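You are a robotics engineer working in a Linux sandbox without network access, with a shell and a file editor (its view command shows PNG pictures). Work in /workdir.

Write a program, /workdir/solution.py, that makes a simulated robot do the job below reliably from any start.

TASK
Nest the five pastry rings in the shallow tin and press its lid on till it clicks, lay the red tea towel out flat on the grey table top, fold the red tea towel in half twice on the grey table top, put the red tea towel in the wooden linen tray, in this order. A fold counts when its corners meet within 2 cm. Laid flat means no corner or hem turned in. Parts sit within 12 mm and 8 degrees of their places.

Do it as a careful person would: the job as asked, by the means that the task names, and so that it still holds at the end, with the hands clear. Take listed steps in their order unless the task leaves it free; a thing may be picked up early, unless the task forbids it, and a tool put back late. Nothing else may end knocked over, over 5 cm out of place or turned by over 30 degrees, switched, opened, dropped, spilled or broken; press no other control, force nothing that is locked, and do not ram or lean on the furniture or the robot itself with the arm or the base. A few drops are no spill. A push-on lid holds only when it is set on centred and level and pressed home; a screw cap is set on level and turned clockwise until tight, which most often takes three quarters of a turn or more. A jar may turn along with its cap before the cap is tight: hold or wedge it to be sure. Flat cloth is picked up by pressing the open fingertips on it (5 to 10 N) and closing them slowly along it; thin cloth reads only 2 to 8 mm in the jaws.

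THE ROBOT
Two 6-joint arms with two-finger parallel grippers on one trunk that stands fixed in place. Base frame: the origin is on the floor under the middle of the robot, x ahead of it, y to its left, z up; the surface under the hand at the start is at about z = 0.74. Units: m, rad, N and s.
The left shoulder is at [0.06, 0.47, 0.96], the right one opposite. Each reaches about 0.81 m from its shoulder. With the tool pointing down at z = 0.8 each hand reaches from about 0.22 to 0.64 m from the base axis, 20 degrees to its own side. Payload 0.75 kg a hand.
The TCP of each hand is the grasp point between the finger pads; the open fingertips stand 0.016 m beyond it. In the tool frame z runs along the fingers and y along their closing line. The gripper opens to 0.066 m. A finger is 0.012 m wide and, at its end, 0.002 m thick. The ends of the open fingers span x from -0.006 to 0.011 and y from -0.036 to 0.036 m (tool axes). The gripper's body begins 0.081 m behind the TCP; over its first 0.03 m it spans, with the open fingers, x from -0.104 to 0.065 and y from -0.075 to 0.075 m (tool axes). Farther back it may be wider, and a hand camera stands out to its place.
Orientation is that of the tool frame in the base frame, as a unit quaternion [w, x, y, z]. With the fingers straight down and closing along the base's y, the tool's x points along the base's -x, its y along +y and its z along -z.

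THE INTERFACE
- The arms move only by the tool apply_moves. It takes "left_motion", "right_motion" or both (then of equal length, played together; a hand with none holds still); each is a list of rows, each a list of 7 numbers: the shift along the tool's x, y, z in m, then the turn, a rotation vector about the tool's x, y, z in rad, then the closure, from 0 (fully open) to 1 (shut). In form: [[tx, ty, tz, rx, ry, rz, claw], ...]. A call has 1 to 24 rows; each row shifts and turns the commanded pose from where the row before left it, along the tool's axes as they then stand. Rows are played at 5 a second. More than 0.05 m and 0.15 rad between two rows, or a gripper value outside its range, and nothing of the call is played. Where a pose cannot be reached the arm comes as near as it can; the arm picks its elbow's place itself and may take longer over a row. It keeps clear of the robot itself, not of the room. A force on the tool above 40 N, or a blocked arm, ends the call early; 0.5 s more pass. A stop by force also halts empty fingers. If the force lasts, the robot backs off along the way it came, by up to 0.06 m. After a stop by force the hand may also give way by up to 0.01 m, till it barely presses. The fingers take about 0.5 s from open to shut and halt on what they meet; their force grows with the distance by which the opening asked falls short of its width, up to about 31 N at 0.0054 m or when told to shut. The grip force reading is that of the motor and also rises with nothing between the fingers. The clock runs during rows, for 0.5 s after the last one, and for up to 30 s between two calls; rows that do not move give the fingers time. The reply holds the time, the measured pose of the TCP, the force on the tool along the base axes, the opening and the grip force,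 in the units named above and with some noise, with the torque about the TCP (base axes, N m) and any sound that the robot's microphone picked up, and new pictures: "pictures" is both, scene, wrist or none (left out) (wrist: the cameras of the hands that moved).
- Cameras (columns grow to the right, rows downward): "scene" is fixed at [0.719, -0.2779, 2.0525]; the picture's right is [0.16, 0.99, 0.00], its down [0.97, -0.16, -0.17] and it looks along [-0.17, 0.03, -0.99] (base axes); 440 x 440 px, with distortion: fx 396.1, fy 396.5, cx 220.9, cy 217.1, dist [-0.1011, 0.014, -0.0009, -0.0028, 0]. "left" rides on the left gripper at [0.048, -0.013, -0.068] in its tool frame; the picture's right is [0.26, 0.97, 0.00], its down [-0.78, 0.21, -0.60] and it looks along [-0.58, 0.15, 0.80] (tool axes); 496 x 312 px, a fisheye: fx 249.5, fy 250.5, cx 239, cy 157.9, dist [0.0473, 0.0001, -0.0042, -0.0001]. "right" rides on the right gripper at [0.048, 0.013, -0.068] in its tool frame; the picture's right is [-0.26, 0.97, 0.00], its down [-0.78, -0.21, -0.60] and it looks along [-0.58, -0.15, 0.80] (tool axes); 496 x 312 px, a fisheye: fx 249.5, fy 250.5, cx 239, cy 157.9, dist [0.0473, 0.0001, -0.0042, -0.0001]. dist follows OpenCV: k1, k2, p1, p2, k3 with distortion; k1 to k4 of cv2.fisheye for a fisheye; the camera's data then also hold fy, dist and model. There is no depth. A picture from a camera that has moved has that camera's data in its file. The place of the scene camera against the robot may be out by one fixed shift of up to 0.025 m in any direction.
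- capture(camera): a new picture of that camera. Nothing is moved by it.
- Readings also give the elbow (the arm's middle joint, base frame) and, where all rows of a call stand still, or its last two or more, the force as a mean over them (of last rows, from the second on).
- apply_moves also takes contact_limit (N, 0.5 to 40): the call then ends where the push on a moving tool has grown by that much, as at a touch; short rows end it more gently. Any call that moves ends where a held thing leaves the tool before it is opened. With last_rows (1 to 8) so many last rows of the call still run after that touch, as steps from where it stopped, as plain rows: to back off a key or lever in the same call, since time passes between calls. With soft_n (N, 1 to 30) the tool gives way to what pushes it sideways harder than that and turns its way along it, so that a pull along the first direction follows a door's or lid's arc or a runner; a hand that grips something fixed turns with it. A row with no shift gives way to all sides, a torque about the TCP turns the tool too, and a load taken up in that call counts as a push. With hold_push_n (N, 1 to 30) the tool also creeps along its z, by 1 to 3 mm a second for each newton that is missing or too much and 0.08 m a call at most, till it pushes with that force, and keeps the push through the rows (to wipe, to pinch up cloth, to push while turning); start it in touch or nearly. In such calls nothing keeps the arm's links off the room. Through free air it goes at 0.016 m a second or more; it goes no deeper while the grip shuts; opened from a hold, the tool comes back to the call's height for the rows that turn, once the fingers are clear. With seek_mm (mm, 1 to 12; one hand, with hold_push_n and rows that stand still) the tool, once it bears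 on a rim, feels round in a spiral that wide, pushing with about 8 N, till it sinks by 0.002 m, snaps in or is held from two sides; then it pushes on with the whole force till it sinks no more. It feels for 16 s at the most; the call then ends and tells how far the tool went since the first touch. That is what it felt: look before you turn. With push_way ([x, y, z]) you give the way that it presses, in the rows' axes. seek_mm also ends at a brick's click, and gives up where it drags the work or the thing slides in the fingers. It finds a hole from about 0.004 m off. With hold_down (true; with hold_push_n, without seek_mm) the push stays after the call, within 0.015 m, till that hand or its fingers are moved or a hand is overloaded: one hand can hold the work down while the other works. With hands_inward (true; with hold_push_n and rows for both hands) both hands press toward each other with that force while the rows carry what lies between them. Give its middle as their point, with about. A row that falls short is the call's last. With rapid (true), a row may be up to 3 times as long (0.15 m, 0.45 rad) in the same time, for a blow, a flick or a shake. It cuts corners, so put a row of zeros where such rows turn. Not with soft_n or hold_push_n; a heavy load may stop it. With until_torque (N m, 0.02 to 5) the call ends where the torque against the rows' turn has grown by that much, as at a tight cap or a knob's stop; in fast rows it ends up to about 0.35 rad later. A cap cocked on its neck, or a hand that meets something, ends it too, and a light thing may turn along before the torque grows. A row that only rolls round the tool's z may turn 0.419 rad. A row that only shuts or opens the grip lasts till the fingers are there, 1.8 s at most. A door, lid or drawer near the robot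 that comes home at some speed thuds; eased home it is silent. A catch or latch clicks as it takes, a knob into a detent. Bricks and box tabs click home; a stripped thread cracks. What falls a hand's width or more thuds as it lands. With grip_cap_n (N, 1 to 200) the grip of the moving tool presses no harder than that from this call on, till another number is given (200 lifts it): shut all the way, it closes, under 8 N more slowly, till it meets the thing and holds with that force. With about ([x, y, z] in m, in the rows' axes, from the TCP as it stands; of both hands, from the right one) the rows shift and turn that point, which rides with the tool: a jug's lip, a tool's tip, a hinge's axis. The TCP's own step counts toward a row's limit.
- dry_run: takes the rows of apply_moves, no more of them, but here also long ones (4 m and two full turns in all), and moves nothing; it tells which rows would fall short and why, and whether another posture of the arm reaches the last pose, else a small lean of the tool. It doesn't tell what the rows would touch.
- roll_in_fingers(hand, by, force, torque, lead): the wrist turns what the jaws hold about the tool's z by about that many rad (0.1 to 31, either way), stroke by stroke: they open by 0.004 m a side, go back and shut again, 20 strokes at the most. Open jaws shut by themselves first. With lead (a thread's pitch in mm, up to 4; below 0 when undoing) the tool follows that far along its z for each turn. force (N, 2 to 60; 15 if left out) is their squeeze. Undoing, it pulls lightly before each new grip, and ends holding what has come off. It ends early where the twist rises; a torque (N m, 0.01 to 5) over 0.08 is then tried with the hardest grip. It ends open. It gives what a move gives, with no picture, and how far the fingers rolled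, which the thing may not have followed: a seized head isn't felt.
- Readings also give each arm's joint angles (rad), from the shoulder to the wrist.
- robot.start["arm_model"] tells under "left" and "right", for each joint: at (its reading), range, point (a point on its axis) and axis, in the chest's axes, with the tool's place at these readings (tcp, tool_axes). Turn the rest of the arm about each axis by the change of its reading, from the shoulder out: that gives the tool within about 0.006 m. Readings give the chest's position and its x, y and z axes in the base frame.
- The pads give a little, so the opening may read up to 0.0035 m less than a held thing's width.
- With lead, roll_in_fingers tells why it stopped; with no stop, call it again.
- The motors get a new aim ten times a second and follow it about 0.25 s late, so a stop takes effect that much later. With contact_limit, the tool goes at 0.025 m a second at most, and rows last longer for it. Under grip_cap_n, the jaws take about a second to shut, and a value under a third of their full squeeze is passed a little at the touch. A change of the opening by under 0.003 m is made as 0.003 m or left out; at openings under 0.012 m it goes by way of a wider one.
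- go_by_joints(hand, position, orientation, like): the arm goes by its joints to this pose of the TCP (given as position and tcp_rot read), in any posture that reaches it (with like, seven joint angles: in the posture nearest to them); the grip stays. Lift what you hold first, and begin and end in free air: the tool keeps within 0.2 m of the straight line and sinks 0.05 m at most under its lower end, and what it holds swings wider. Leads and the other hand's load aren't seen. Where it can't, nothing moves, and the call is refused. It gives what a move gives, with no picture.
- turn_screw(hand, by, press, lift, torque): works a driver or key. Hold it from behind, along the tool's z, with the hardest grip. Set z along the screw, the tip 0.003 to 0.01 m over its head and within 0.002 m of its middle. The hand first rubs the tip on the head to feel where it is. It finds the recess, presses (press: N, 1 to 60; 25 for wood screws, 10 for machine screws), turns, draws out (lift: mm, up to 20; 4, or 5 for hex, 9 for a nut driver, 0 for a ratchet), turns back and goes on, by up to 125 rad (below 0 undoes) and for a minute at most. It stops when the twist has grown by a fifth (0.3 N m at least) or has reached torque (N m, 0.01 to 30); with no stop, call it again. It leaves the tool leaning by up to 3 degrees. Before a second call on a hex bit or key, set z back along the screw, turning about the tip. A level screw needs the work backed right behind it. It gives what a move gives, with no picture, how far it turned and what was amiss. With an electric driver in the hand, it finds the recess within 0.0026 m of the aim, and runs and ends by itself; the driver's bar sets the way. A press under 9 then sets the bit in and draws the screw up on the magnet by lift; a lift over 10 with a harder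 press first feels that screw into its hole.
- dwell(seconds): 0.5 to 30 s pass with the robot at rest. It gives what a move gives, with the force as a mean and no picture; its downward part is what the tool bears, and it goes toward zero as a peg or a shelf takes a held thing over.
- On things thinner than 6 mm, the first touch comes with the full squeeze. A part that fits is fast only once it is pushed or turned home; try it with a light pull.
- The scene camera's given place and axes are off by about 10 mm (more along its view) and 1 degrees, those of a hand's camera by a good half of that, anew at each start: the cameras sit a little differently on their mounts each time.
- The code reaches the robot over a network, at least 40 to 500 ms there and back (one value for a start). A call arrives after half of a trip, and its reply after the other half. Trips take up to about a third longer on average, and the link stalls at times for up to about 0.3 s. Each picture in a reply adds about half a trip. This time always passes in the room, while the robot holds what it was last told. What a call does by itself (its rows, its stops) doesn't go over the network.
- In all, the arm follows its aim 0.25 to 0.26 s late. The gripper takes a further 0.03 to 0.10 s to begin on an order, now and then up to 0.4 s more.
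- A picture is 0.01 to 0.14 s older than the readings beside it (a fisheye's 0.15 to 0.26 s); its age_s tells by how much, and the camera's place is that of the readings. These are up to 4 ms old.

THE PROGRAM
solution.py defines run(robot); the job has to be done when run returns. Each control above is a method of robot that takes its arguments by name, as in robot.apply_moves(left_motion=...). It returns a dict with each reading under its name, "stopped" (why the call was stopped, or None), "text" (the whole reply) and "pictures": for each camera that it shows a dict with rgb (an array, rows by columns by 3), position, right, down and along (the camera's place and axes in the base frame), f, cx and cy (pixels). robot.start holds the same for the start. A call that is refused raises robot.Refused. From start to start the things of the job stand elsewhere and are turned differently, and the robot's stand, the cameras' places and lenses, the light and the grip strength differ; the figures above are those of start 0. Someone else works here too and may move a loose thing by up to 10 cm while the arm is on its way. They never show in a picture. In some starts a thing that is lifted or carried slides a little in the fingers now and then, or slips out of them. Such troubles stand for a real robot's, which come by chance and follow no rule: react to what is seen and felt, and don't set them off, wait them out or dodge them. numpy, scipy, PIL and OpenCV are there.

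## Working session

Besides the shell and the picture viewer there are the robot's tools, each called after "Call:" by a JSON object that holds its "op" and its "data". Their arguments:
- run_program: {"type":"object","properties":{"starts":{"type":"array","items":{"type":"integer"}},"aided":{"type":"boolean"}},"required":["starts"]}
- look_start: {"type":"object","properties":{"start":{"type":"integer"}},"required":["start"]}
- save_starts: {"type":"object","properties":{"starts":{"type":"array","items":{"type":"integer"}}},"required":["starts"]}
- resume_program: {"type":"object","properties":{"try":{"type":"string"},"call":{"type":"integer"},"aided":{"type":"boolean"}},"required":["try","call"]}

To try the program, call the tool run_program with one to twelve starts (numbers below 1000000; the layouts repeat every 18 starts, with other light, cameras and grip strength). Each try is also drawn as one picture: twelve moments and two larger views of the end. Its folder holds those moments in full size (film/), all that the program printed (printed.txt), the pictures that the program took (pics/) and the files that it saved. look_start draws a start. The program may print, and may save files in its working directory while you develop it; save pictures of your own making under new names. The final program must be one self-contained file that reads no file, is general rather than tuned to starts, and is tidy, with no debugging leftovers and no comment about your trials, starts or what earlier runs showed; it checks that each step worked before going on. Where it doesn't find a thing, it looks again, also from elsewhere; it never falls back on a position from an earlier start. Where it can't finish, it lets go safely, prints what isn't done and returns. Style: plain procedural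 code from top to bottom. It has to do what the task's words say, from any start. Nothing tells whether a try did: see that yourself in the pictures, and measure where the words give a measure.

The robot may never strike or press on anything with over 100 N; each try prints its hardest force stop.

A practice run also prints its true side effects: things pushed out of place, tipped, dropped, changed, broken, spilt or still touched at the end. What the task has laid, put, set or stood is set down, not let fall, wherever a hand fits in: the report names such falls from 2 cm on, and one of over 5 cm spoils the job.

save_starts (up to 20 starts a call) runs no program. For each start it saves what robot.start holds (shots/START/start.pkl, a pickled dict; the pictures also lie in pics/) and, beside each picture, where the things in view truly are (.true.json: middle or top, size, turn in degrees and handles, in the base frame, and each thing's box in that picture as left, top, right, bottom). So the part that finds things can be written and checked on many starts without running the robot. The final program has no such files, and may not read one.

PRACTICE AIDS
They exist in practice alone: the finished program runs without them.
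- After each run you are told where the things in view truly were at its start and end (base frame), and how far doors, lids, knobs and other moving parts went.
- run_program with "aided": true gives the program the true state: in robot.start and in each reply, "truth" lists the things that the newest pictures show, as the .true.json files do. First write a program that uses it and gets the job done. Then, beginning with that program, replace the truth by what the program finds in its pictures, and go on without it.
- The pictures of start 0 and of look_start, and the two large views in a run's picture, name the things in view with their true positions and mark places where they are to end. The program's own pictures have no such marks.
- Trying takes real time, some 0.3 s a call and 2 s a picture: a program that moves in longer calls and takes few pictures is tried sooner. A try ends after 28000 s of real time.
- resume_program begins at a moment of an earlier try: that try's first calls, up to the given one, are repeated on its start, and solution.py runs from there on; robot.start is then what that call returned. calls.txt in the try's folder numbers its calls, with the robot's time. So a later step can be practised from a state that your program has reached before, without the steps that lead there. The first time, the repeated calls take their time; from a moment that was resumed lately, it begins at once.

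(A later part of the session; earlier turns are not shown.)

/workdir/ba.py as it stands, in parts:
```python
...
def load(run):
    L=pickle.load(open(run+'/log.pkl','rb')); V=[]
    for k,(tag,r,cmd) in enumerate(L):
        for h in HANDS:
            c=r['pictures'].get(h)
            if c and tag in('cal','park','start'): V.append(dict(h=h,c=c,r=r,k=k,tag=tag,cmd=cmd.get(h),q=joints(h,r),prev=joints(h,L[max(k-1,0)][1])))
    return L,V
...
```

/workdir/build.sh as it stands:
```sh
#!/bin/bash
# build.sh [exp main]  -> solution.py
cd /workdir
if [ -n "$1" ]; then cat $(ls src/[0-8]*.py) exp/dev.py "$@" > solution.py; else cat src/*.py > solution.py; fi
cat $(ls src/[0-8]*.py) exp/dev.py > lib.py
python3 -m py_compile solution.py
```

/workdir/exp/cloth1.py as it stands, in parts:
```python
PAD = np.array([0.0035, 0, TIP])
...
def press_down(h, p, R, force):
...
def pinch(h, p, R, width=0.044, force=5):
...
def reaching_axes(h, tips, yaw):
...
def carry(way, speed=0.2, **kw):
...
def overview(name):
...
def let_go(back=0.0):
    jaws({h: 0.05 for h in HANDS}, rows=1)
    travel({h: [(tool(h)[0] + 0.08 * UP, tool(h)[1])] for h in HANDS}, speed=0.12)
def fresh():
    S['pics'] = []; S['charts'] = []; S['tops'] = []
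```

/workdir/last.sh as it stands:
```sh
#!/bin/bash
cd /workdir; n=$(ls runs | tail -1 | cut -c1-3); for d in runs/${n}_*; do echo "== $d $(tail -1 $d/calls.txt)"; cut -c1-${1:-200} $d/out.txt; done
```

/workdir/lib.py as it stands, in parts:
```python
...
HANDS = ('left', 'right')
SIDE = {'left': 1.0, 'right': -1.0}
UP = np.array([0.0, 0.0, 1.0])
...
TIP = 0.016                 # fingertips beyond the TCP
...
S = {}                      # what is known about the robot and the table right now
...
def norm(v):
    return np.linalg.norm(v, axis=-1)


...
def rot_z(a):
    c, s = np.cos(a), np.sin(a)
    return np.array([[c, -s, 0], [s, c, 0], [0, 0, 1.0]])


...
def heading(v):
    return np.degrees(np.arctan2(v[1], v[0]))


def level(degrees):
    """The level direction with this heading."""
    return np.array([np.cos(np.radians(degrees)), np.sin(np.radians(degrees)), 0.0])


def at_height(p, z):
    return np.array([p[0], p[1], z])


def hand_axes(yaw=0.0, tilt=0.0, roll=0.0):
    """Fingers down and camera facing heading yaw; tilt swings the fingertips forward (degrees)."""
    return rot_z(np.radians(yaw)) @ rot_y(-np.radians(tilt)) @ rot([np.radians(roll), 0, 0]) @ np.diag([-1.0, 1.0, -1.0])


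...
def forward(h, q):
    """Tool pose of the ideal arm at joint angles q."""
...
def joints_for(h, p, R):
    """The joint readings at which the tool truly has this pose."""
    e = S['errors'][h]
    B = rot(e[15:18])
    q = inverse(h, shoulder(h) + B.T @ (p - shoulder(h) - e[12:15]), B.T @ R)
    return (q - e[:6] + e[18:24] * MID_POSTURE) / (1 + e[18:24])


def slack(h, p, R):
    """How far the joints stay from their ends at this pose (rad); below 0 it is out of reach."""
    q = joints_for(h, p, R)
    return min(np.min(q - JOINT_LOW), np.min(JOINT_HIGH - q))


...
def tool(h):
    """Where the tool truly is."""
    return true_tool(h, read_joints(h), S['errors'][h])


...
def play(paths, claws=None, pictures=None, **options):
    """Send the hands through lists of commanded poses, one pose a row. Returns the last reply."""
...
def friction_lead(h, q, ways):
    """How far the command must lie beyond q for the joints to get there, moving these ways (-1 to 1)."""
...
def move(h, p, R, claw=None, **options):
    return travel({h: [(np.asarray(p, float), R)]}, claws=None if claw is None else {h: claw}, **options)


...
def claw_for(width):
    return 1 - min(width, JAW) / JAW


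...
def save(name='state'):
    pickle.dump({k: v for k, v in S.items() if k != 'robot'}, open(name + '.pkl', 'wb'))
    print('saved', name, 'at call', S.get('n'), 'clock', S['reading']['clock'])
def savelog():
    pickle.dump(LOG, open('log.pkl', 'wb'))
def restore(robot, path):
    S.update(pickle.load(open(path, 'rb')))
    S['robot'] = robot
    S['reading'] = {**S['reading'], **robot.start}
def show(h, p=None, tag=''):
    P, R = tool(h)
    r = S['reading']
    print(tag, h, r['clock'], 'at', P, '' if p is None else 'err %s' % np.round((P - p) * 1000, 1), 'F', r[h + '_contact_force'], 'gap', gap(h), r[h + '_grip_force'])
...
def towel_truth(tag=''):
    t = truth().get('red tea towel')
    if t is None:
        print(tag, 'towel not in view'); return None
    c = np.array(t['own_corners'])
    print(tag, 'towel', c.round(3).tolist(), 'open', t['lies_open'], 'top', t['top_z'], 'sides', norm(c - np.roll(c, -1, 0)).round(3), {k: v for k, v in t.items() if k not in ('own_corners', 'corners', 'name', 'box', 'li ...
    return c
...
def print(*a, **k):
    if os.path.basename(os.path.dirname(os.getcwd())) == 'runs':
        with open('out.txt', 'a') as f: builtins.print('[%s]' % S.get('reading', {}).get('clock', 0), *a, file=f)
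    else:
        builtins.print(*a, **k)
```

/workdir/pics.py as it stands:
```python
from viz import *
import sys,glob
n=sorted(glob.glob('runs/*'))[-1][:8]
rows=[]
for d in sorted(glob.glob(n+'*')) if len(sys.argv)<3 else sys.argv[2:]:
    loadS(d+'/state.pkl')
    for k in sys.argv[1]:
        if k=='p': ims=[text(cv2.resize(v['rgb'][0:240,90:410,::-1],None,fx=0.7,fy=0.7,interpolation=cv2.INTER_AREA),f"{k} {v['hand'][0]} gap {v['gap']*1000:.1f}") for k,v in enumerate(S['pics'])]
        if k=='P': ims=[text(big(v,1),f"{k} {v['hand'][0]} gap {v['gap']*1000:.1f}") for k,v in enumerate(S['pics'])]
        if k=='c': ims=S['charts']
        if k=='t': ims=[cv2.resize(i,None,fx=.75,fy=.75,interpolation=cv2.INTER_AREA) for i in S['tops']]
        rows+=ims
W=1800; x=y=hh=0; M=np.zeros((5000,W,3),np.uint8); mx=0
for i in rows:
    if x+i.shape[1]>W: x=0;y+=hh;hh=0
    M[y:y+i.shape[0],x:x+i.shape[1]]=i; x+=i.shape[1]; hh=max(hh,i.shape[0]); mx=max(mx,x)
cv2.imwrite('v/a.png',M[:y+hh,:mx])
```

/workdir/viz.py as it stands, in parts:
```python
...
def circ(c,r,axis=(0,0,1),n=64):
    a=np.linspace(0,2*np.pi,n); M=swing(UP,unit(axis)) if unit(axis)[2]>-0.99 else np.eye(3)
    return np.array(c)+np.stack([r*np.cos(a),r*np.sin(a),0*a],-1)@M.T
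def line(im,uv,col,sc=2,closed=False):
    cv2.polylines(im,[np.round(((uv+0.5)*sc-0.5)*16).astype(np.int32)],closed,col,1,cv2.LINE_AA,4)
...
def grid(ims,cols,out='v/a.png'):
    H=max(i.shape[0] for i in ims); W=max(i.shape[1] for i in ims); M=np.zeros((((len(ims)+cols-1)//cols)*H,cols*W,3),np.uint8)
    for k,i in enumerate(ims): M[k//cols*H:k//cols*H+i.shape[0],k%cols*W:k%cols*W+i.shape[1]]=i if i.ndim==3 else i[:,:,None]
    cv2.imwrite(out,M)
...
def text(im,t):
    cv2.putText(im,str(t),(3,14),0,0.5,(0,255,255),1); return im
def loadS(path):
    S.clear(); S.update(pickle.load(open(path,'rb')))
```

```bash
cd /workdir && ./last.sh 400; python3 pics.py t
```

```text
== runs/018_start7 100 189.9 s dry_run
[132.5] least slack [np.float64(0.13), np.float64(0.1)]
[140.3] carried [array([-0.002,  0.001,  0.003]), array([-0.001, -0.001,  0.001])] [0.0023, 0.0023]
[140.3] hang towel [[0.508, 0.043, 1.274], [0.505, -0.294, 1.258], [0.535, -0.294, 0.821], [0.514, 0.054, 0.829]] open 0.1 top 1.293 sides [0.337 0.438 0.349 0.445] {}
[143.8] sweep took 3.5 8 [0.0023, 0.0023]
[143.8] slow towel [[0.592, 0.043, 1.077], [0.584, -0.299, 1.083], [0.659, -0.293, 0.752], [0.664, 0.027, 0.741]] open 0.29 top 1.119 sides [0.342 0.339 0.32  0.344] {}
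[143.8] least slack [np.float64(0.13), np.float64(0.12)]
[150.0] carried [array([-0.002,  0.002, -0.003]), array([0.001, 0.   , 0.001])] [0.0025, 0.0023]
[150.0] laid towel [[0.261, 0.051, 0.749], [0.246, -0.295, 0.741], [0.647, -0.294, 0.743], [0.65, 0.04, 0.741]] open 0.88 top 0.771 sides [0.346 0.401 0.334 0.389] {}
[150.0] least slack [np.float64(0.11), np.float64(0.1)]
[159.1] carried [array([-0.   ,  0.   ,  0.001]), array([-0.001, -0.002,  0.004])] [0.0023, 0.0023]
[159.1] hang towel [[0.428, 0.043, 1.271], [0.421, -0.293, 1.261], [0.445, -0.304, 0.822], [0.423, 0.048, 0.825]] open 0.09 top 1.298 sides [0.336 0.44  0.353 0.446] {}
[162.0] sweep took 2.9000000000000057 7 [0.0023, 0.0023]
[162.0] fast towel [[0.606, 0.042, 1.085], [0.6, -0.298, 1.081], [0.719, -0.323, 0.741], [0.664, 0.014, 0.742]] open 0.27 top 1.116 sides [0.34  0.361 0.341 0.349] {}
[162.0] least slack [np.float64(0.1), np.float64(0.14)]
[168.5] carried [array([-0.002,  0.002, -0.003]), array([0.003, 0.001, 0.002])] [0.0023, 0.0023]
[168.5] laid towel [[0.261, 0.051, 0.749], [0.253, -0.292, 0.741], [0.72, -0.311, 0.741], [0.646, 0.029, 0.741]] open 0.89 top 0.77 sides [0.343 0.467 0.348 0.386] {}
[173.6] end towel [[0.221, 0.048, 0.741], [0.256, -0.294, 0.741], [0.72, -0.311, 0.741], [0.647, 0.03, 0.741]] open 0.92 top 0.775 sides [0.344 0.464 0.349 0.426] {}
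[186.2] saved state at call 77 clock 186.2
[186.2] 0 0 (0.3, 0, 0.76) (0.15, 0, 0.76) left hand would fall short: row 2 (row 2: the arm would meet the robot's body; short by 0.087 m and 0.0 rad; no clear posture reaches the last pose from here)
[186.2] -90 0 (0.3, 0, 0.76) (0.15, 0, 0.76) left hand would fall short: row 2 (row 2: the arm would meet the robot's body; short by 0.104 m and 0.0 rad; no clear posture reaches the last pose from here)
[186.2] -90 0 (0.3, 0, 0.72) (0.15, 0, 0.72) left hand would fall short: row 2 (row 2: the arm would meet the robot's body; short by 0.104 m and 0.0 rad; no clear posture reaches the last pose from here)
[186.2] -90 0 (0.3, 0, 0.78) (0.15, 0, 0.78) left hand would fall short: row 2 (row 2: the arm would meet the robot's body; short by 0.087 m and 0.0 rad; no clear posture reaches the last pose from here)
[186.2] 0 0 (0.3, 0.2, 0.76) (0.15, 0.2, 0.76) left hand would fall short: row 2 (row 2: the arm would meet the robot's body; short by 0.087 m and 0.0 rad; no clear posture reaches the last pose from here)
[186.2] -90 0 (0.3, 0.2, 0.76) (0.15, 0.2, 0.76) left hand would fall short: row 2 (row 2: the arm would meet the robot's body; short by 0.103 m and 0.0 rad; no clear posture reaches the last pose from here)
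[186.2] 0 0 (0.12, 0, 0.95) (0.12, 0, 0.75) left hand would fall short: row 2 (row 2: the arm would meet the robot's body; short by 0.104 m and 0.0 rad; no clear posture reaches the last pose from here)
[186.2] -90 45 (0.35, -0.15, 0.76) (0.15, -0.15, 0.76) left hand would fall short: row 2 (row 2: the arm would meet the robot's body; short by 0.104 m and 0.0 rad; no clear posture reaches the last pose from here)
[186.2] 0 -20 (0.3, 0.1, 0.76) (0.15, 0.1, 0.76) left hand would fall short: row 2 (row 2: the arm would meet the robot's body; short by 0.038 m and 0.0 rad; no clear posture reaches the last pose from here)
```

```bash
cd /workdir && ls runs/018_start7/pics; python3 - <<'E'
from viz import *
import glob
fs=sorted(glob.glob('runs/018_start7/pics/*scene.png'))
ims=[cv2.resize(cv2.imread(f)[130:330,0:300],None,fx=2,fy=2,interpolation=cv2.INTER_CUBIC) for f in fs]
print(fs)
loadS('runs/018_start7/state.pkl')
ims=ims[:]+[cv2.resize(S['tops'][0],None,fx=.65,fy=.65)]
grid(ims[-12:],3)
E
```

```text
091_left.json
091_left.png
091_right.json
091_right.png
091_scene.json
091_scene.png
095_scene.json
095_scene.png
096_left.json
096_left.png
096_right.json
096_right.png
096_scene.json
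096_scene.png
097_scene.json
097_scene.png
098_left.json
098_left.png
098_right.json
098_right.png
098_scene.json
098_scene.png
099_scene.json
099_scene.png
103_scene.json
103_scene.png
104_left.json
104_left.png
104_right.json
104_right.png
104_scene.json
104_scene.png
105_scene.json
105_scene.png
106_left.json
106_left.png
106_right.json
106_right.png
106_scene.json
106_scene.png
107_scene.json
107_scene.png
110_scene.json
110_scene.png
113_right.json
113_right.png
115_right.json
115_right.png
['runs/018_start7/pics/091_scene.png', 'runs/018_start7/pics/095_scene.png', 'runs/018_start7/pics/096_scene.png', 'runs/018_start7/pics/097_scene.png', 'runs/018_start7/pics/098_scene.png', 'runs/018_start7/pics/099_scene.png', 'runs/018_start7/pics/103_scene.png', 'runs/018_start7/pics/104_scene.png', 'runs/018_start7/pics/105_scene.png', 'runs/018_start7/pics/106_scene.png', 'runs/018_start7/pics/107_scene.png', 'runs/018_start7/pics/110_scene.png']
```

View /workdir/v/a.png

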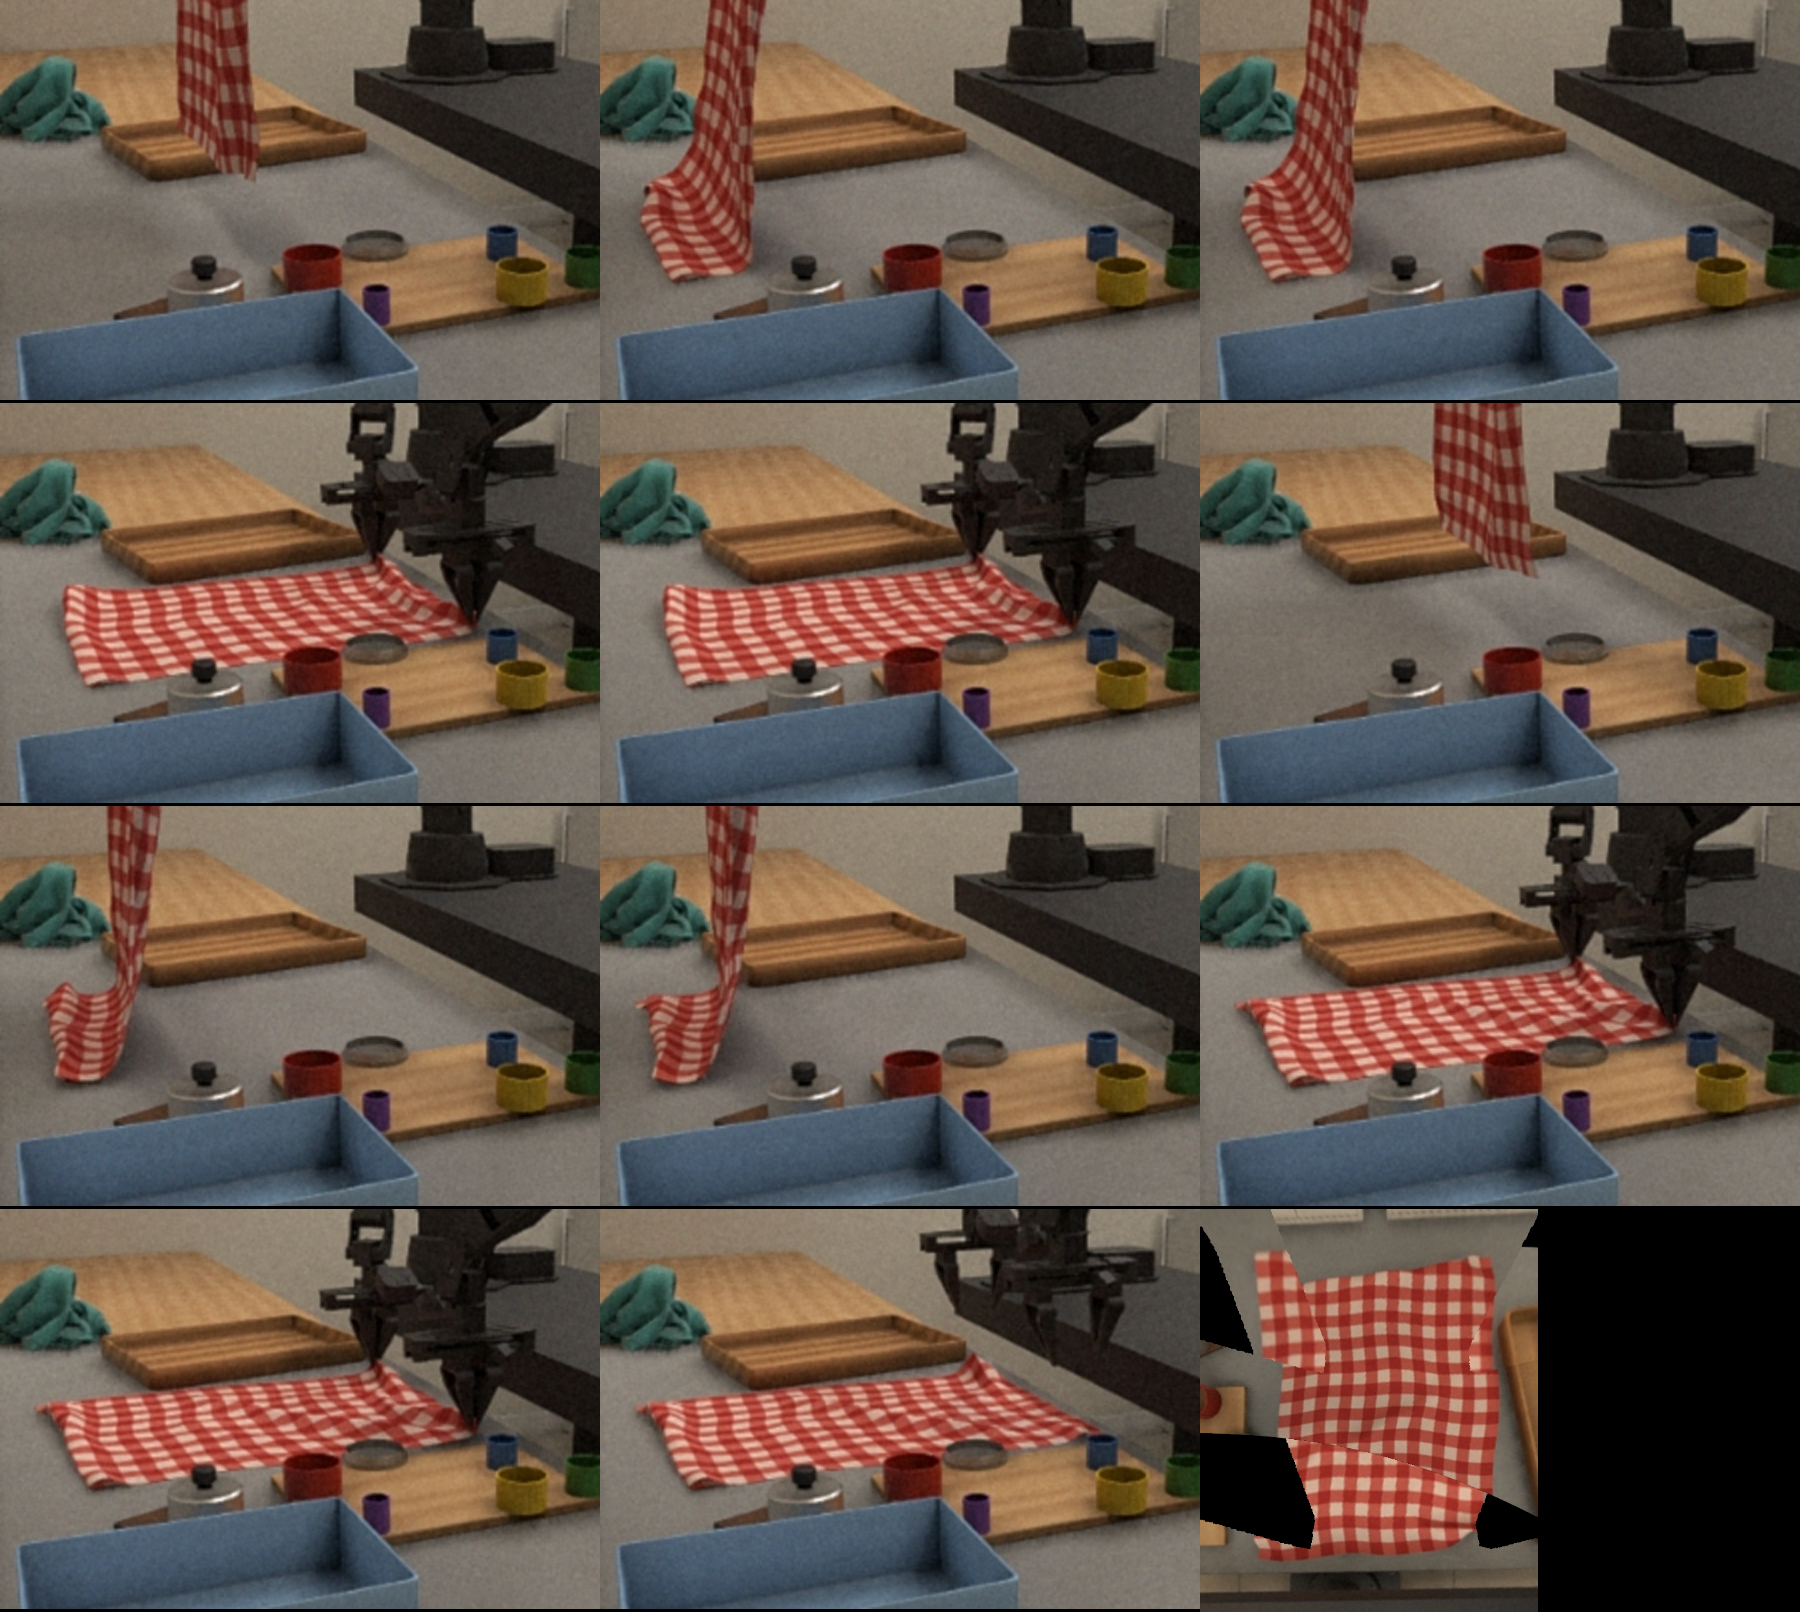

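```bash
cd /workdir && cat > t30.py <<'E'
import numpy as np, cv2
def sim(trajs, L=0.445, N=16, bend=0.02, drag=0.3, lin=0.3, mu=0.6, dt=0.002, rec=False):
    # trajs: (B,K,2) rows; PBD
    B,K,_=trajs.shape; l=L/N
    X=np.zeros((B,N+1,2)); X[:,:,0]=trajs[:,0,:1]; X[:,:,1]=trajs[:,0,1:]-l*np.arange(N+1)
    V=0*X; hand=trajs[:,0].copy(); out=[]
    EI=9.81*bend**3
    for s in range(int((K*0.2+0.5)/dt)):
        t=s*dt/0.2; i=min(int(t),K-2); f=min(t-i,1)
        hand+=(trajs[:,i]*(1-f)+trajs[:,i+1]*f-hand)*dt/0.1
        T=np.gradient(X,axis=1); T/=np.linalg.norm(T,axis=2,keepdims=True)+1e-9; n=np.stack([-T[...,1],T[...,0]],-1)
        vn=(V*n).sum(2,keepdims=True)
        A=-drag*9.81*np.abs(vn)*vn*n-lin*V; A[...,1]-=9.81
        c=(X[:,2:]-2*X[:,1:-1]+X[:,:-2])*EI/l**4
        A[:,2:]-=c;A[:,1:-1]+=2*c;A[:,:-2]-=c
        P=X+dt*(V+dt*A); P[:,0]=hand
        for it in range(12):
            for o in (0,1):
                d=P[:,o+1::2]-P[:,o:N:2]; m=np.linalg.norm(d,axis=2,keepdims=True); e=d*(1-l/m)/2
                P[:,o:N:2]+=e; P[:,o+1::2]-=e; P[:,0]=hand
        pen=np.maximum(-P[...,1],0); P[...,1]+=pen; dx=P[...,0]-X[...,0]; P[...,0]-=np.clip(dx,-mu*pen,mu*pen)
        V=(P-X)/dt; X=P
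        if s%int(0.1/dt)==0: out.append(X.copy())
    return np.array(out)
def draw(outs,name='v/a.png'):
    ims=[]
    for o in outs:
        im=np.full((300,300,3),255,np.uint8)
        for x in (0.6,0.7): cv2.line(im,(int((x-0.3)*500),0),(int((x-0.3)*500),300),(200,200,200))
        for k,X in enumerate(o): cv2.polylines(im,[np.c_[(X[:,0]-0.3)*500,290-X[:,1]*500].astype(np.int32)],False,(int(255-255*k/len(o)),0,int(255*k/len(o))),1,cv2.LINE_AA)
        ims.append(im)
    cv2.imwrite(name,np.vstack([np.hstack(ims[i:i+4]) for i in range(0,len(ims),4)]))
if __name__=='__main__':
    pad=lambda r:r+r[-1:]*(11-len(r))
    T=np.array([pad(r) for r in (
     [(0.5,0.54),(0.55, 0.53), (0.60, 0.53), (0.645, 0.515), (0.65, 0.467), (0.64, 0.42), (0.61, 0.385), (0.585, 0.36)],
     [(0.42,0.54),(0.50, 0.54), (0.58, 0.54), (0.645, 0.51), (0.65, 0.44), (0.63, 0.39), (0.6, 0.36)],
     [(0.42,0.50),(0.50, 0.5), (0.58, 0.5), (0.66, 0.49), (0.66, 0.48), (0.63, 0.42), (0.57, 0.35),(0.51,0.29)],
     [(0.36,0.50),(0.46, 0.5), (0.57, 0.5), (0.66, 0.48), (0.64, 0.45), (0.57, 0.37), (0.5, 0.29),(0.45,0.24)])])
    o1=sim(T); o2=sim(T,drag=1.5,lin=1.5)
    draw([o1[:,i] for i in range(4)]+[o2[:,i] for i in range(4)])
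    print(o1[-1,:,-1],o2[-1,:,-1])
E
time python3 t30.py
```

```text
[[0.71029045 0.        ]
 [0.6716888  0.        ]
 [0.71835221 0.        ]
 [0.70603382 0.        ]] [[0.63775569 0.        ]
 [0.59302643 0.        ]
 [0.63528689 0.        ]
 [0.57419799 0.        ]]
real	0m1.549s
user	0m1.603s
sys	0m0.044s
```

View /workdir/v/a.png

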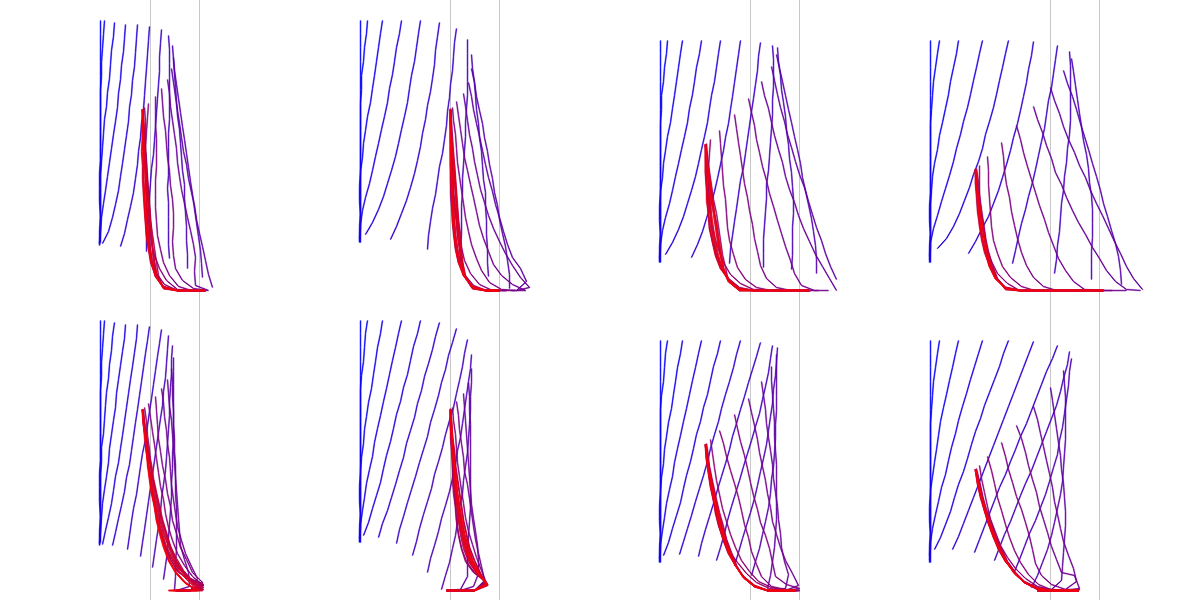

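```bash
cd /workdir && cat > exp/e15.py <<'E'
def sweep(marks, half, ahead=0, **kw):
    paths = {h: [] for h in HANDS}
    for m in marks:
        for h in HANDS:
            p = np.array(m) + half * level(ahead + 90 * SIDE[h])
            R = reaching_axes(h, p, ahead - 90 * SIDE[h])
            q = joints_for(h, p - R @ PAD, R)
            paths[h].append(forward(h, q + friction_lead(h, q, np.zeros(6))))
    r = play(paths, rapid=True, **kw)
def unpinch(h, shift, width=0.054, force=4):
    P, R = tool(h)
    press_down(h, at_height(P, S['table'] + TIP), R, force)
    p, R = S['command'][h]
    steps = np.linspace(0, 1, 9)[1:]
    play({h: [(p + t * shift + 0.001 * (k % 2) * UP, R) for k, t in enumerate(steps)] + [(p + shift, R)]}, {h: [claw_for(0.004 + t * (width - 0.004)) for t in steps] + [claw_for(width)]})
    show(h, None, 'unpinched')
    move(h, tool(h)[0] + 0.05 * UP, tool(h)[1])
def run(robot):
    restore(robot, '/workdir/runs/017_start7/held.pkl'); fresh()
    y = -0.12; z = S['table']; half = 0.16
    for name, x0, rows in (
        ('a', 0.42, [(0.50, 0.5), (0.58, 0.5), (0.66, 0.49), (0.66, 0.48), (0.64, 0.42), (0.6, 0.36), (0.56, 0.32), (0.53, 0.28)]),
        ('b', 0.36, [(0.46, 0.5), (0.57, 0.5), (0.66, 0.49), (0.66, 0.48), (0.63, 0.41), (0.58, 0.34), (0.53, 0.28)]),
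        ('c', 0.42, [(0.50, 0.5), (0.58, 0.5), (0.66, 0.49), (0.66, 0.49), (0.65, 0.46), (0.62, 0.39), (0.57, 0.33), (0.53, 0.28)]),
        ('d', 0.36, [(0.42, 0.5), (0.54, 0.5), (0.66, 0.49), (0.66, 0.485), (0.645, 0.44), (0.60, 0.36), (0.53, 0.28)])):
        carry([((x0 + 0.08, y, z + 0.36), half, 0), ((x0, y, z + 0.5), half, 0)], rest=8)
        towel_truth('hang')
        sweep([(x, y, z + u) for x, u in rows], half)
        towel_truth(name)
    carry([((0.37, y, z + 0.11), half, 0), ((0.283, y, z + 0.01), half, 0)], speed=0.15)
    towel_truth('laid')
    for h in HANDS: unpinch(h, np.array([-0.025, 0, 0]))
    towel_truth('end')
    overview('top')
    save(); savelog()
E
cat > sc.py <<'E'
from viz import *
import glob,sys
d=sorted(glob.glob('runs/*'))[-1] if len(sys.argv)<3 else sys.argv[2]
fs=sorted(glob.glob(d+'/pics/*scene.png'))
ims=[text(cv2.resize(cv2.imread(f)[130:330,0:300],None,fx=1.5,fy=1.5,interpolation=cv2.INTER_CUBIC),f[-13:-10]) for f in fs]
ims=eval('ims'+sys.argv[1])
try:
    loadS(d+'/state.pkl'); ims+=[cv2.resize(t,None,fx=.48,fy=.48,interpolation=cv2.INTER_AREA) for t in S['tops']]
except Exception as e: pass
grid(ims,4)
E
./build.sh exp/cloth1.py exp/e15.py
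```

```text
(no output)
```

Call:
{"op": "resume_program", "data": {"try": "017_start7", "call": 70, "aided": true}}

```text
start 7: the program crashed; ended at 165 s after 15 calls; force stops 0; side effects: gingham is still touched; picture: runs/019_start7/film.png
truly, at the start (base frame, m): shallow tin middle [0.401, 0.094, 0.759], turned -3.0 degrees; purple pastry ring middle [0.465, 0.269, 0.767], turned 14.0 degrees; blue pastry ring middle [0.29, 0.167, 0.767], turned -96.0 degrees; green pastry ring middle [0.25, 0.262, 0.767], turned -18.0 degrees; yellow pastry ring middle [0.323, 0.269, 0.767], turned -131.0 degrees; red pastry ring middle [0.487, 0.156, 0.767], turned 73.0 degrees; deep tin lid middle [0.595, 0.187, 0.775], turned 37.0 degrees; red tea towel middle [0.437, -0.121, 0.757], its own corners [[0.315, -0.047, 0.77], [0.35, -0.241, 0.741], [0.578, -0.209, 0.755], [0.561, -0.054, 0.741]], 25% lying open; grey table top top [0.598, -0.123, 0.74], turned -90.0 degrees; linen tray top [0.422, -0.475, 0.746], turned -81.0 degrees; pastry board middle [0.378, 0.187, 0.746], turned -90.0 degrees; wooden coaster middle [0.614, 0.172, 0.744], turned -68.0 degrees; wooden linen tray middle [0.422, -0.475, 0.757], turned -81.0 degrees; blue washing tub middle [0.632, 0.391, 0.772], turned -90.0 degrees
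truly, at the end (base frame, m): shallow tin middle [0.401, 0.094, 0.759], turned -3.0 degrees; purple pastry ring middle [0.465, 0.269, 0.767], turned 14.0 degrees; blue pastry ring middle [0.29, 0.167, 0.767], turned -96.0 degrees; green pastry ring middle [0.25, 0.262, 0.767], turned -18.0 degrees; yellow pastry ring middle [0.323, 0.269, 0.767], turned -131.0 degrees; red pastry ring middle [0.487, 0.156, 0.767], turned 73.0 degrees; deep tin lid middle [0.595, 0.187, 0.775], turned 37.0 degrees; red tea towel middle [0.359, -0.126, 1.023], its own corners [[0.366, 0.045, 1.228], [0.358, -0.294, 1.215], [0.39, -0.297, 0.776], [0.371, 0.052, 0.779]], 8% lying open; grey table top top [0.598, -0.123, 0.74], turned -90.0 degrees; linen tray top [0.422, -0.475, 0.746], turned -81.0 degrees
Traceback (most recent call last):
  File "solution.py", line 735, in run
    sweep([(x, y, z + u) for x, u in rows], half)
    ~~~~~^^^^^^^^^^^^^^^^^^^^^^^^^^^^^^^^^^^^^^^^
  File "solution.py", line 716, in sweep
    r = play(paths, rapid=True, **kw)
  File "solution.py", line 183, in play
    reply = call('apply_moves', **motions, **options)
  File "solution.py", line 500, in call
    reply = _call(control, **arguments)
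  File "solution.py", line 162, in call
    reply = getattr(S['robot'], control)(**arguments)
Refused: row 3 steps farther than a row can; nothing moved
```

```bash
cd /workdir && ./last.sh 200 | grep -v "least\|carried"; python3 sc.py '[1:8:2]+ims[-2:]'
```

```text
== runs/019_start7 84 164.3 s capture
[138.1] hang towel [[0.427, 0.044, 1.226], [0.416, -0.297, 1.219], [0.449, -0.302, 0.779], [0.448, 0.043, 0.777]] open 0.08 top 1.255 sides [0.341 0.441 0.345 0.449] {}
[141.5] a towel [[0.531, 0.048, 1.012], [0.522, -0.3, 0.994], [0.76, -0.305, 0.744], [0.771, 0.039, 0.741]] open 0.5 top 1.034 sides [0.349 0.345 0.344 0.362] {}
[146.8] hang towel [[0.366, 0.047, 1.226], [0.358, -0.294, 1.216], [0.397, -0.302, 0.777], [0.388, 0.046, 0.776]] open 0.09 top 1.253 sides [0.341 0.441 0.348 0.451] {}
[150.0] b towel [[0.531, 0.045, 1.006], [0.519, -0.299, 0.99], [0.775, -0.301, 0.744], [0.778, 0.043, 0.741]] open 0.52 top 1.029 sides [0.345 0.355 0.344 0.362] {}
[155.1] hang towel [[0.428, 0.042, 1.223], [0.417, -0.296, 1.218], [0.45, -0.313, 0.78], [0.446, 0.037, 0.774]] open 0.09 top 1.255 sides [0.338 0.44  0.35  0.449] {}
[158.6] c towel [[0.531, 0.046, 1.01], [0.513, -0.301, 0.997], [0.749, -0.326, 0.743], [0.79, 0.017, 0.741]] open 0.52 top 1.034 sides [0.348 0.348 0.345 0.375] {}
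[163.9] hang towel [[0.366, 0.045, 1.228], [0.358, -0.294, 1.215], [0.392, -0.299, 0.776], [0.383, 0.052, 0.78]] open 0.09 top 1.255 sides [0.339 0.44  0.351 0.448] {}
```

View /workdir/v/a.png

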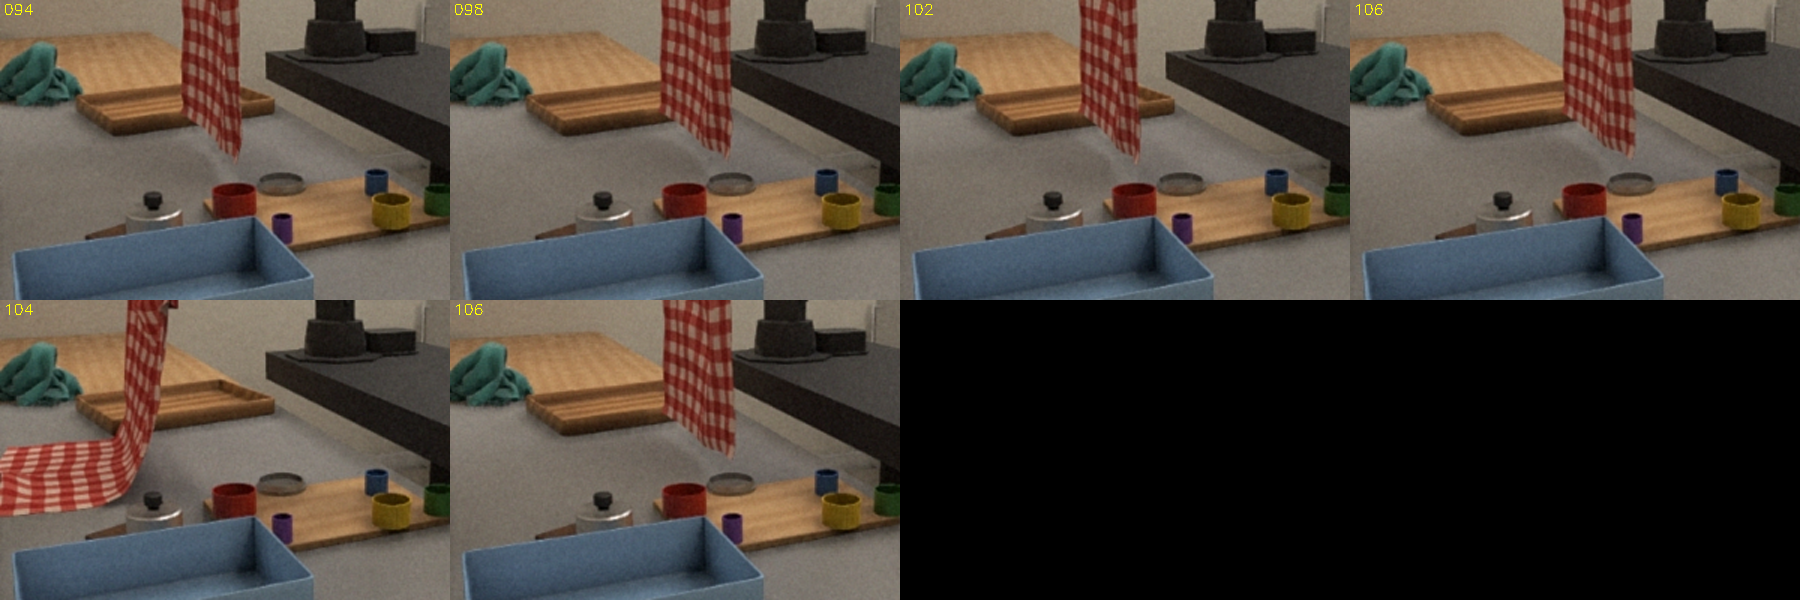

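```bash
cd /workdir && cat > t31.py <<'E'
from viz import *
import json,glob
def things(st):
    T={}
    for f in glob.glob(f'shots/{st}/pics/*.true.json')+glob.glob(f'shots/{(st+18)%36}/pics/*.true.json'):
        for t in json.load(open(f)): T[t['name']]=t
    return T
def rect(t):
    return np.array([[1,1],[1,-1],[-1,-1],[-1,1]])*np.array(t['size'][:2])/2@rot_z(np.radians(t['yaw']))[:2,:2].T+t.get('centre',t.get('top'))[:2]
if __name__=='__main__':
  for st in range(18):
    T=things(st)
    b=rect(T['pastry board']); tr=rect(T['wooden linen tray']); co=rect(T['wooden coaster']); tin=T['shallow tin']['centre']
    L=np.r_[b,co,circ(tin,0.035)[:,:2]]
    best=max((((L@level(a+90)[:2]).min()-(tr@level(a+90)[:2]).max()),a) for a in range(-12,13))
    print(st,'edge %.3f'%(T['grey table top']['top'][0]-0.39),'board %.3f yaw %d'%(b[:,1].min(),T['pastry board']['yaw']),'tin %.3f'%(tin[1]-0.035),'coaster %.3f'%co[:,1].min(),'tray %.3f'%tr[:,1].max(),T['wooden linen tray']['centre'][:2],T['wooden linen tray']['yaw'],'slot %.3f'%(L[:,1].min()-tr[:,1].max()),'best',np.round(best,3),'straight+4cm %.3f'%(L[:,1].min()-T['wooden linen tray']['centre'][1]-0.13+0.04), 'table right', T['grey table top']['top'][1]-0.59, T['wooden linen tray']['size'])
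E
python3 t31.py
```

```text
Traceback (most recent call last):
  File "/workdir/t31.py", line 12, in <module>
    T=things(st)
  File "/workdir/t31.py", line 6, in things
    for t in json.load(open(f)): T[t['name']]=t
                                   ~^^^^^^^^
TypeError: string indices must be integers, not 'str'
```

```bash
cd /workdir && sed -i "s/for t in json.load(open(f)): /for t in json.load(open(f))['things']: /" t31.py && python3 t31.py
```

```text
0 edge 0.158 board 0.005 yaw -85 tin 0.029 coaster 0.078 tray -0.332 [0.399, -0.49] -100.0 slot 0.337 best [0.342 5.   ] straight+4cm 0.405 table right -0.7629999999999999 [0.26, 0.34, 0.035]
1 edge 0.208 board 0.092 yaw -90 tin 0.107 coaster 0.130 tray -0.279 [0.438, -0.451] -74.0 slot 0.371 best [0.375 8.   ] straight+4cm 0.453 table right -0.713 [0.26, 0.34, 0.035]
2 edge 0.158 board 0.034 yaw -91 tin 0.108 coaster 0.070 tray -0.315 [0.385, -0.451] -92.0 slot 0.349 best [ 0.353 -1.   ] straight+4cm 0.395 table right -0.7629999999999999 [0.26, 0.34, 0.035]
3 edge 0.158 board 0.042 yaw -90 tin 0.057 coaster 0.077 tray -0.255 [0.4, -0.418] -78.0 slot 0.297 best [ 0.307 12.   ] straight+4cm 0.370 table right -0.7629999999999999 [0.26, 0.34, 0.035]
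4 edge 0.208 board 0.074 yaw -87 tin 0.096 coaster 0.095 tray -0.307 [0.463, -0.459] -82.0 slot 0.381 best [0.401 4.   ] straight+4cm 0.443 table right -0.713 [0.26, 0.34, 0.035]
5 edge 0.208 board 0.144 yaw -92 tin 0.131 coaster 0.129 tray -0.185 [0.438, -0.357] -74.0 slot 0.315 best [0.315 0.   ] straight+4cm 0.396 table right -0.6629999999999999 [0.26, 0.34, 0.035]
6 edge 0.208 board 0.083 yaw -88 tin 0.076 coaster 0.089 tray -0.300 [0.451, -0.472] -106.0 slot 0.376 best [ 0.377 -3.   ] straight+4cm 0.458 table right -0.713 [0.26, 0.34, 0.035]
7 edge 0.208 board 0.092 yaw -90 tin 0.059 coaster 0.113 tray -0.320 [0.422, -0.475] -81.0 slot 0.379 best [0.4 9. ] straight+4cm 0.444 table right -0.713 [0.26, 0.34, 0.035]
8 edge 0.208 board 0.124 yaw -88 tin 0.144 coaster 0.127 tray -0.251 [0.421, -0.427] -108.0 slot 0.375 best [0.375 0.   ] straight+4cm 0.461 table right -0.6629999999999999 [0.26, 0.34, 0.035]
9 edge 0.208 board 0.092 yaw -90 tin 0.050 coaster 0.139 tray -0.367 [0.411, -0.522] -81.0 slot 0.417 best [0.441 9.   ] straight+4cm 0.482 table right -0.713 [0.26, 0.34, 0.035]
10 edge 0.208 board 0.083 yaw -92 tin 0.048 coaster 0.136 tray -0.240 [0.455, -0.428] -114.0 slot 0.288 best [0.293 9.   ] straight+4cm 0.386 table right -0.713 [0.26, 0.34, 0.035]
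11 edge 0.208 board 0.065 yaw -92 tin 0.065 coaster 0.120 tray -0.343 [0.441, -0.479] -88.0 slot 0.408 best [0.412 2.   ] straight+4cm 0.454 table right -0.713 [0.26, 0.34, 0.035]
12 edge 0.208 board 0.070 yaw -94 tin 0.074 coaster 0.108 tray -0.324 [0.425, -0.471] -84.0 slot 0.394 best [0.402 6.   ] straight+4cm 0.451 table right -0.713 [0.26, 0.34, 0.035]
13 edge 0.208 board 0.092 yaw -90 tin 0.107 coaster 0.122 tray -0.271 [0.452, -0.434] -78.0 slot 0.363 best [ 0.372 12.   ] straight+4cm 0.436 table right -0.713 [0.26, 0.34, 0.035]
14 edge 0.208 board 0.081 yaw -91 tin 0.098 coaster 0.139 tray -0.205 [0.414, -0.355] -97.0 slot 0.286 best [ 0.29 -1.  ] straight+4cm 0.346 table right -0.713 [0.26, 0.34, 0.035]
15 edge 0.208 board 0.092 yaw -90 tin 0.066 coaster 0.162 tray -0.250 [0.446, -0.436] -113.0 slot 0.316 best [ 0.327 -7.   ] straight+4cm 0.412 table right -0.713 [0.26, 0.34, 0.035]
16 edge 0.208 board 0.062 yaw -95 tin 0.079 coaster 0.107 tray -0.224 [0.458, -0.398] -73.0 slot 0.286 best [ 0.298 12.   ] straight+4cm 0.370 table right -0.713 [0.26, 0.34, 0.035]
17 edge 0.208 board 0.092 yaw -90 tin 0.080 coaster 0.117 tray -0.232 [0.403, -0.376] -85.0 slot 0.312 best [0.327 5.   ] straight+4cm 0.366 table right -0.713 [0.26, 0.34, 0.035]
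```

```bash
cd /workdir
cat > exp/cloth2.py <<'E'
def sweep(marks, half, ahead=0, **kw):
    paths = {h: [] for h in HANDS}
    for m in marks:
        for h in HANDS:
            p = np.array(m) + half * level(ahead + 90 * SIDE[h])
            R = reaching_axes(h, p, ahead - 90 * SIDE[h])
            q = joints_for(h, p - R @ PAD, R)
            paths[h].append(forward(h, q + friction_lead(h, q, np.zeros(6))))
    r = play(paths, rapid=True, **kw)
def unpinch(h, shift, width=0.054, force=4):
    P, R = tool(h)
    press_down(h, at_height(P, S['table'] - (R @ PAD)[2]), R, force)
    p, R = S['command'][h]
    steps = np.linspace(0, 1, 9)[1:]
    play({h: [(p + t * shift + 0.001 * (k % 2) * UP, R) for k, t in enumerate(steps)] + [(p + shift, R)]}, {h: [claw_for(0.004 + t * (width - 0.004)) for t in steps] + [claw_for(width)]})
    show(h, None, 'unpinched')
    move(h, tool(h)[0] + 0.05 * UP, tool(h)[1])
def level_axes(h, tips, yaw):
    best = (-9, None)
    for tilt in range(0, 50, 2):
        R = hand_axes(yaw, tilt)
        room = min(slack(h, tips - R @ PAD - dz * UP, R) for dz in (0, 0.012))
        if room > best[0]: best = (room, R)
        if room > 0.05: break
    print('level axes', h, tips, yaw, tilt, best[0])
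    return best[1]
E
cat > exp/e16.py <<'E'
def run(robot):
    restore(robot, '/workdir/runs/017_start7/held.pkl'); fresh()
    y = -0.12; z = S['table']; half = 0.16
    carry([((0.40, y, z + 0.5), half, 0)], rest=8)
    sweep([(x - 0.02, y, z + u) for x, u in [(0.50, 0.5), (0.58, 0.5), (0.66, 0.49), (0.66, 0.48), (0.64, 0.42), (0.6, 0.36), (0.56, 0.32), (0.53, 0.28)]], half)
    towel_truth('swung')
    carry([((0.36, y, z + 0.11), half, 0), ((0.283, y, z + 0.012), half, 0)], speed=0.15)
    towel_truth('laid')
    for h in HANDS: unpinch(h, np.array([-0.025, 0, 0]))
    towel_truth('end')
    overview('top')
    c = towel_truth('flat'); save('flat')
    for h, a, b in (('right', 1, 2), ('left', 0, 3)):
        yaw = heading(c[b] - c[a]) - 90 * SIDE[h]
        p = at_height((c[a] + c[b]) / 2 + 0.014 * level(yaw), z)
        R = level_axes(h, p, yaw)
        move(h, p - R @ PAD + 0.08 * UP, R)
        print(pinch(h, p, R, 0.054, 8))
    c = towel_truth('pinched'); save('mid')
    carry([((0.45, y, z + 0.15), half, 0), ((0.43, y, z + 0.3), half, 0)], rest=4)
    c = towel_truth('hang'); save('mid_hang')
    carry([((0.43, -0.0, z + 0.32), half, 90)], rest=4)
    c = towel_truth('turned')
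    carry([((0.44, -0.01, z + 0.23), half, 90), ((0.44, -0.06, z + 0.19), half, 90), ((0.44, -0.21, z + 0.02), half, 90)], rest=1, speed=0.12)
    c = towel_truth('laid')
    let_go()
    c = towel_truth('fold 1')
    overview('top')
    save(); savelog()
E
./build.sh exp/cloth1.py exp/cloth2.py exp/e16.py
```

```text
(no output)
```

Call:
{"op": "resume_program", "data": {"try": "017_start7", "call": 70, "aided": true}}

```text
start 7: the program ran to its end; ended at 238 s after 54 calls; force stops 0; side effects: gingham is still touched; picture: runs/020_start7/film.png
truly, at the start (base frame, m): shallow tin middle [0.401, 0.094, 0.759], turned -3.0 degrees; purple pastry ring middle [0.465, 0.269, 0.767], turned 14.0 degrees; blue pastry ring middle [0.29, 0.167, 0.767], turned -96.0 degrees; green pastry ring middle [0.25, 0.262, 0.767], turned -18.0 degrees; yellow pastry ring middle [0.323, 0.269, 0.767], turned -131.0 degrees; red pastry ring middle [0.487, 0.156, 0.767], turned 73.0 degrees; deep tin lid middle [0.595, 0.187, 0.775], turned 37.0 degrees; red tea towel middle [0.437, -0.121, 0.757], its own corners [[0.315, -0.047, 0.77], [0.35, -0.241, 0.741], [0.578, -0.209, 0.755], [0.561, -0.054, 0.741]], 25% lying open; grey table top top [0.598, -0.123, 0.74], turned -90.0 degrees; linen tray top [0.422, -0.475, 0.746], turned -81.0 degrees; pastry board middle [0.378, 0.187, 0.746], turned -90.0 degrees; wooden coaster middle [0.614, 0.172, 0.744], turned -68.0 degrees; wooden linen tray middle [0.422, -0.475, 0.757], turned -81.0 degrees; blue washing tub middle [0.632, 0.391, 0.772], turned -90.0 degrees
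truly, at the end (base frame, m): shallow tin middle [0.401, 0.094, 0.759], turned -3.0 degrees; purple pastry ring middle [0.465, 0.269, 0.767], turned 14.0 degrees; blue pastry ring middle [0.29, 0.167, 0.767], turned -96.0 degrees; green pastry ring middle [0.25, 0.262, 0.767], turned -18.0 degrees; yellow pastry ring middle [0.323, 0.269, 0.767], turned -131.0 degrees; red pastry ring middle [0.487, 0.156, 0.767], turned 73.0 degrees; deep tin lid middle [0.595, 0.187, 0.775], turned 37.0 degrees; red tea towel middle [0.564, 0.055, 0.853], its own corners [[0.493, 0.017, 0.741], [0.566, -0.02, 0.803], [0.569, -0.019, 0.879], [0.573, 0.08, 0.741]], 11% lying open; pastry board middle [0.378, 0.187, 0.746], turned -90.0 degrees; wooden coaster middle [0.614, 0.172, 0.744], turned -68.0 degrees; candle leaflet middle [0.887, 0.107, 0.873], turned -90.0 degrees
```

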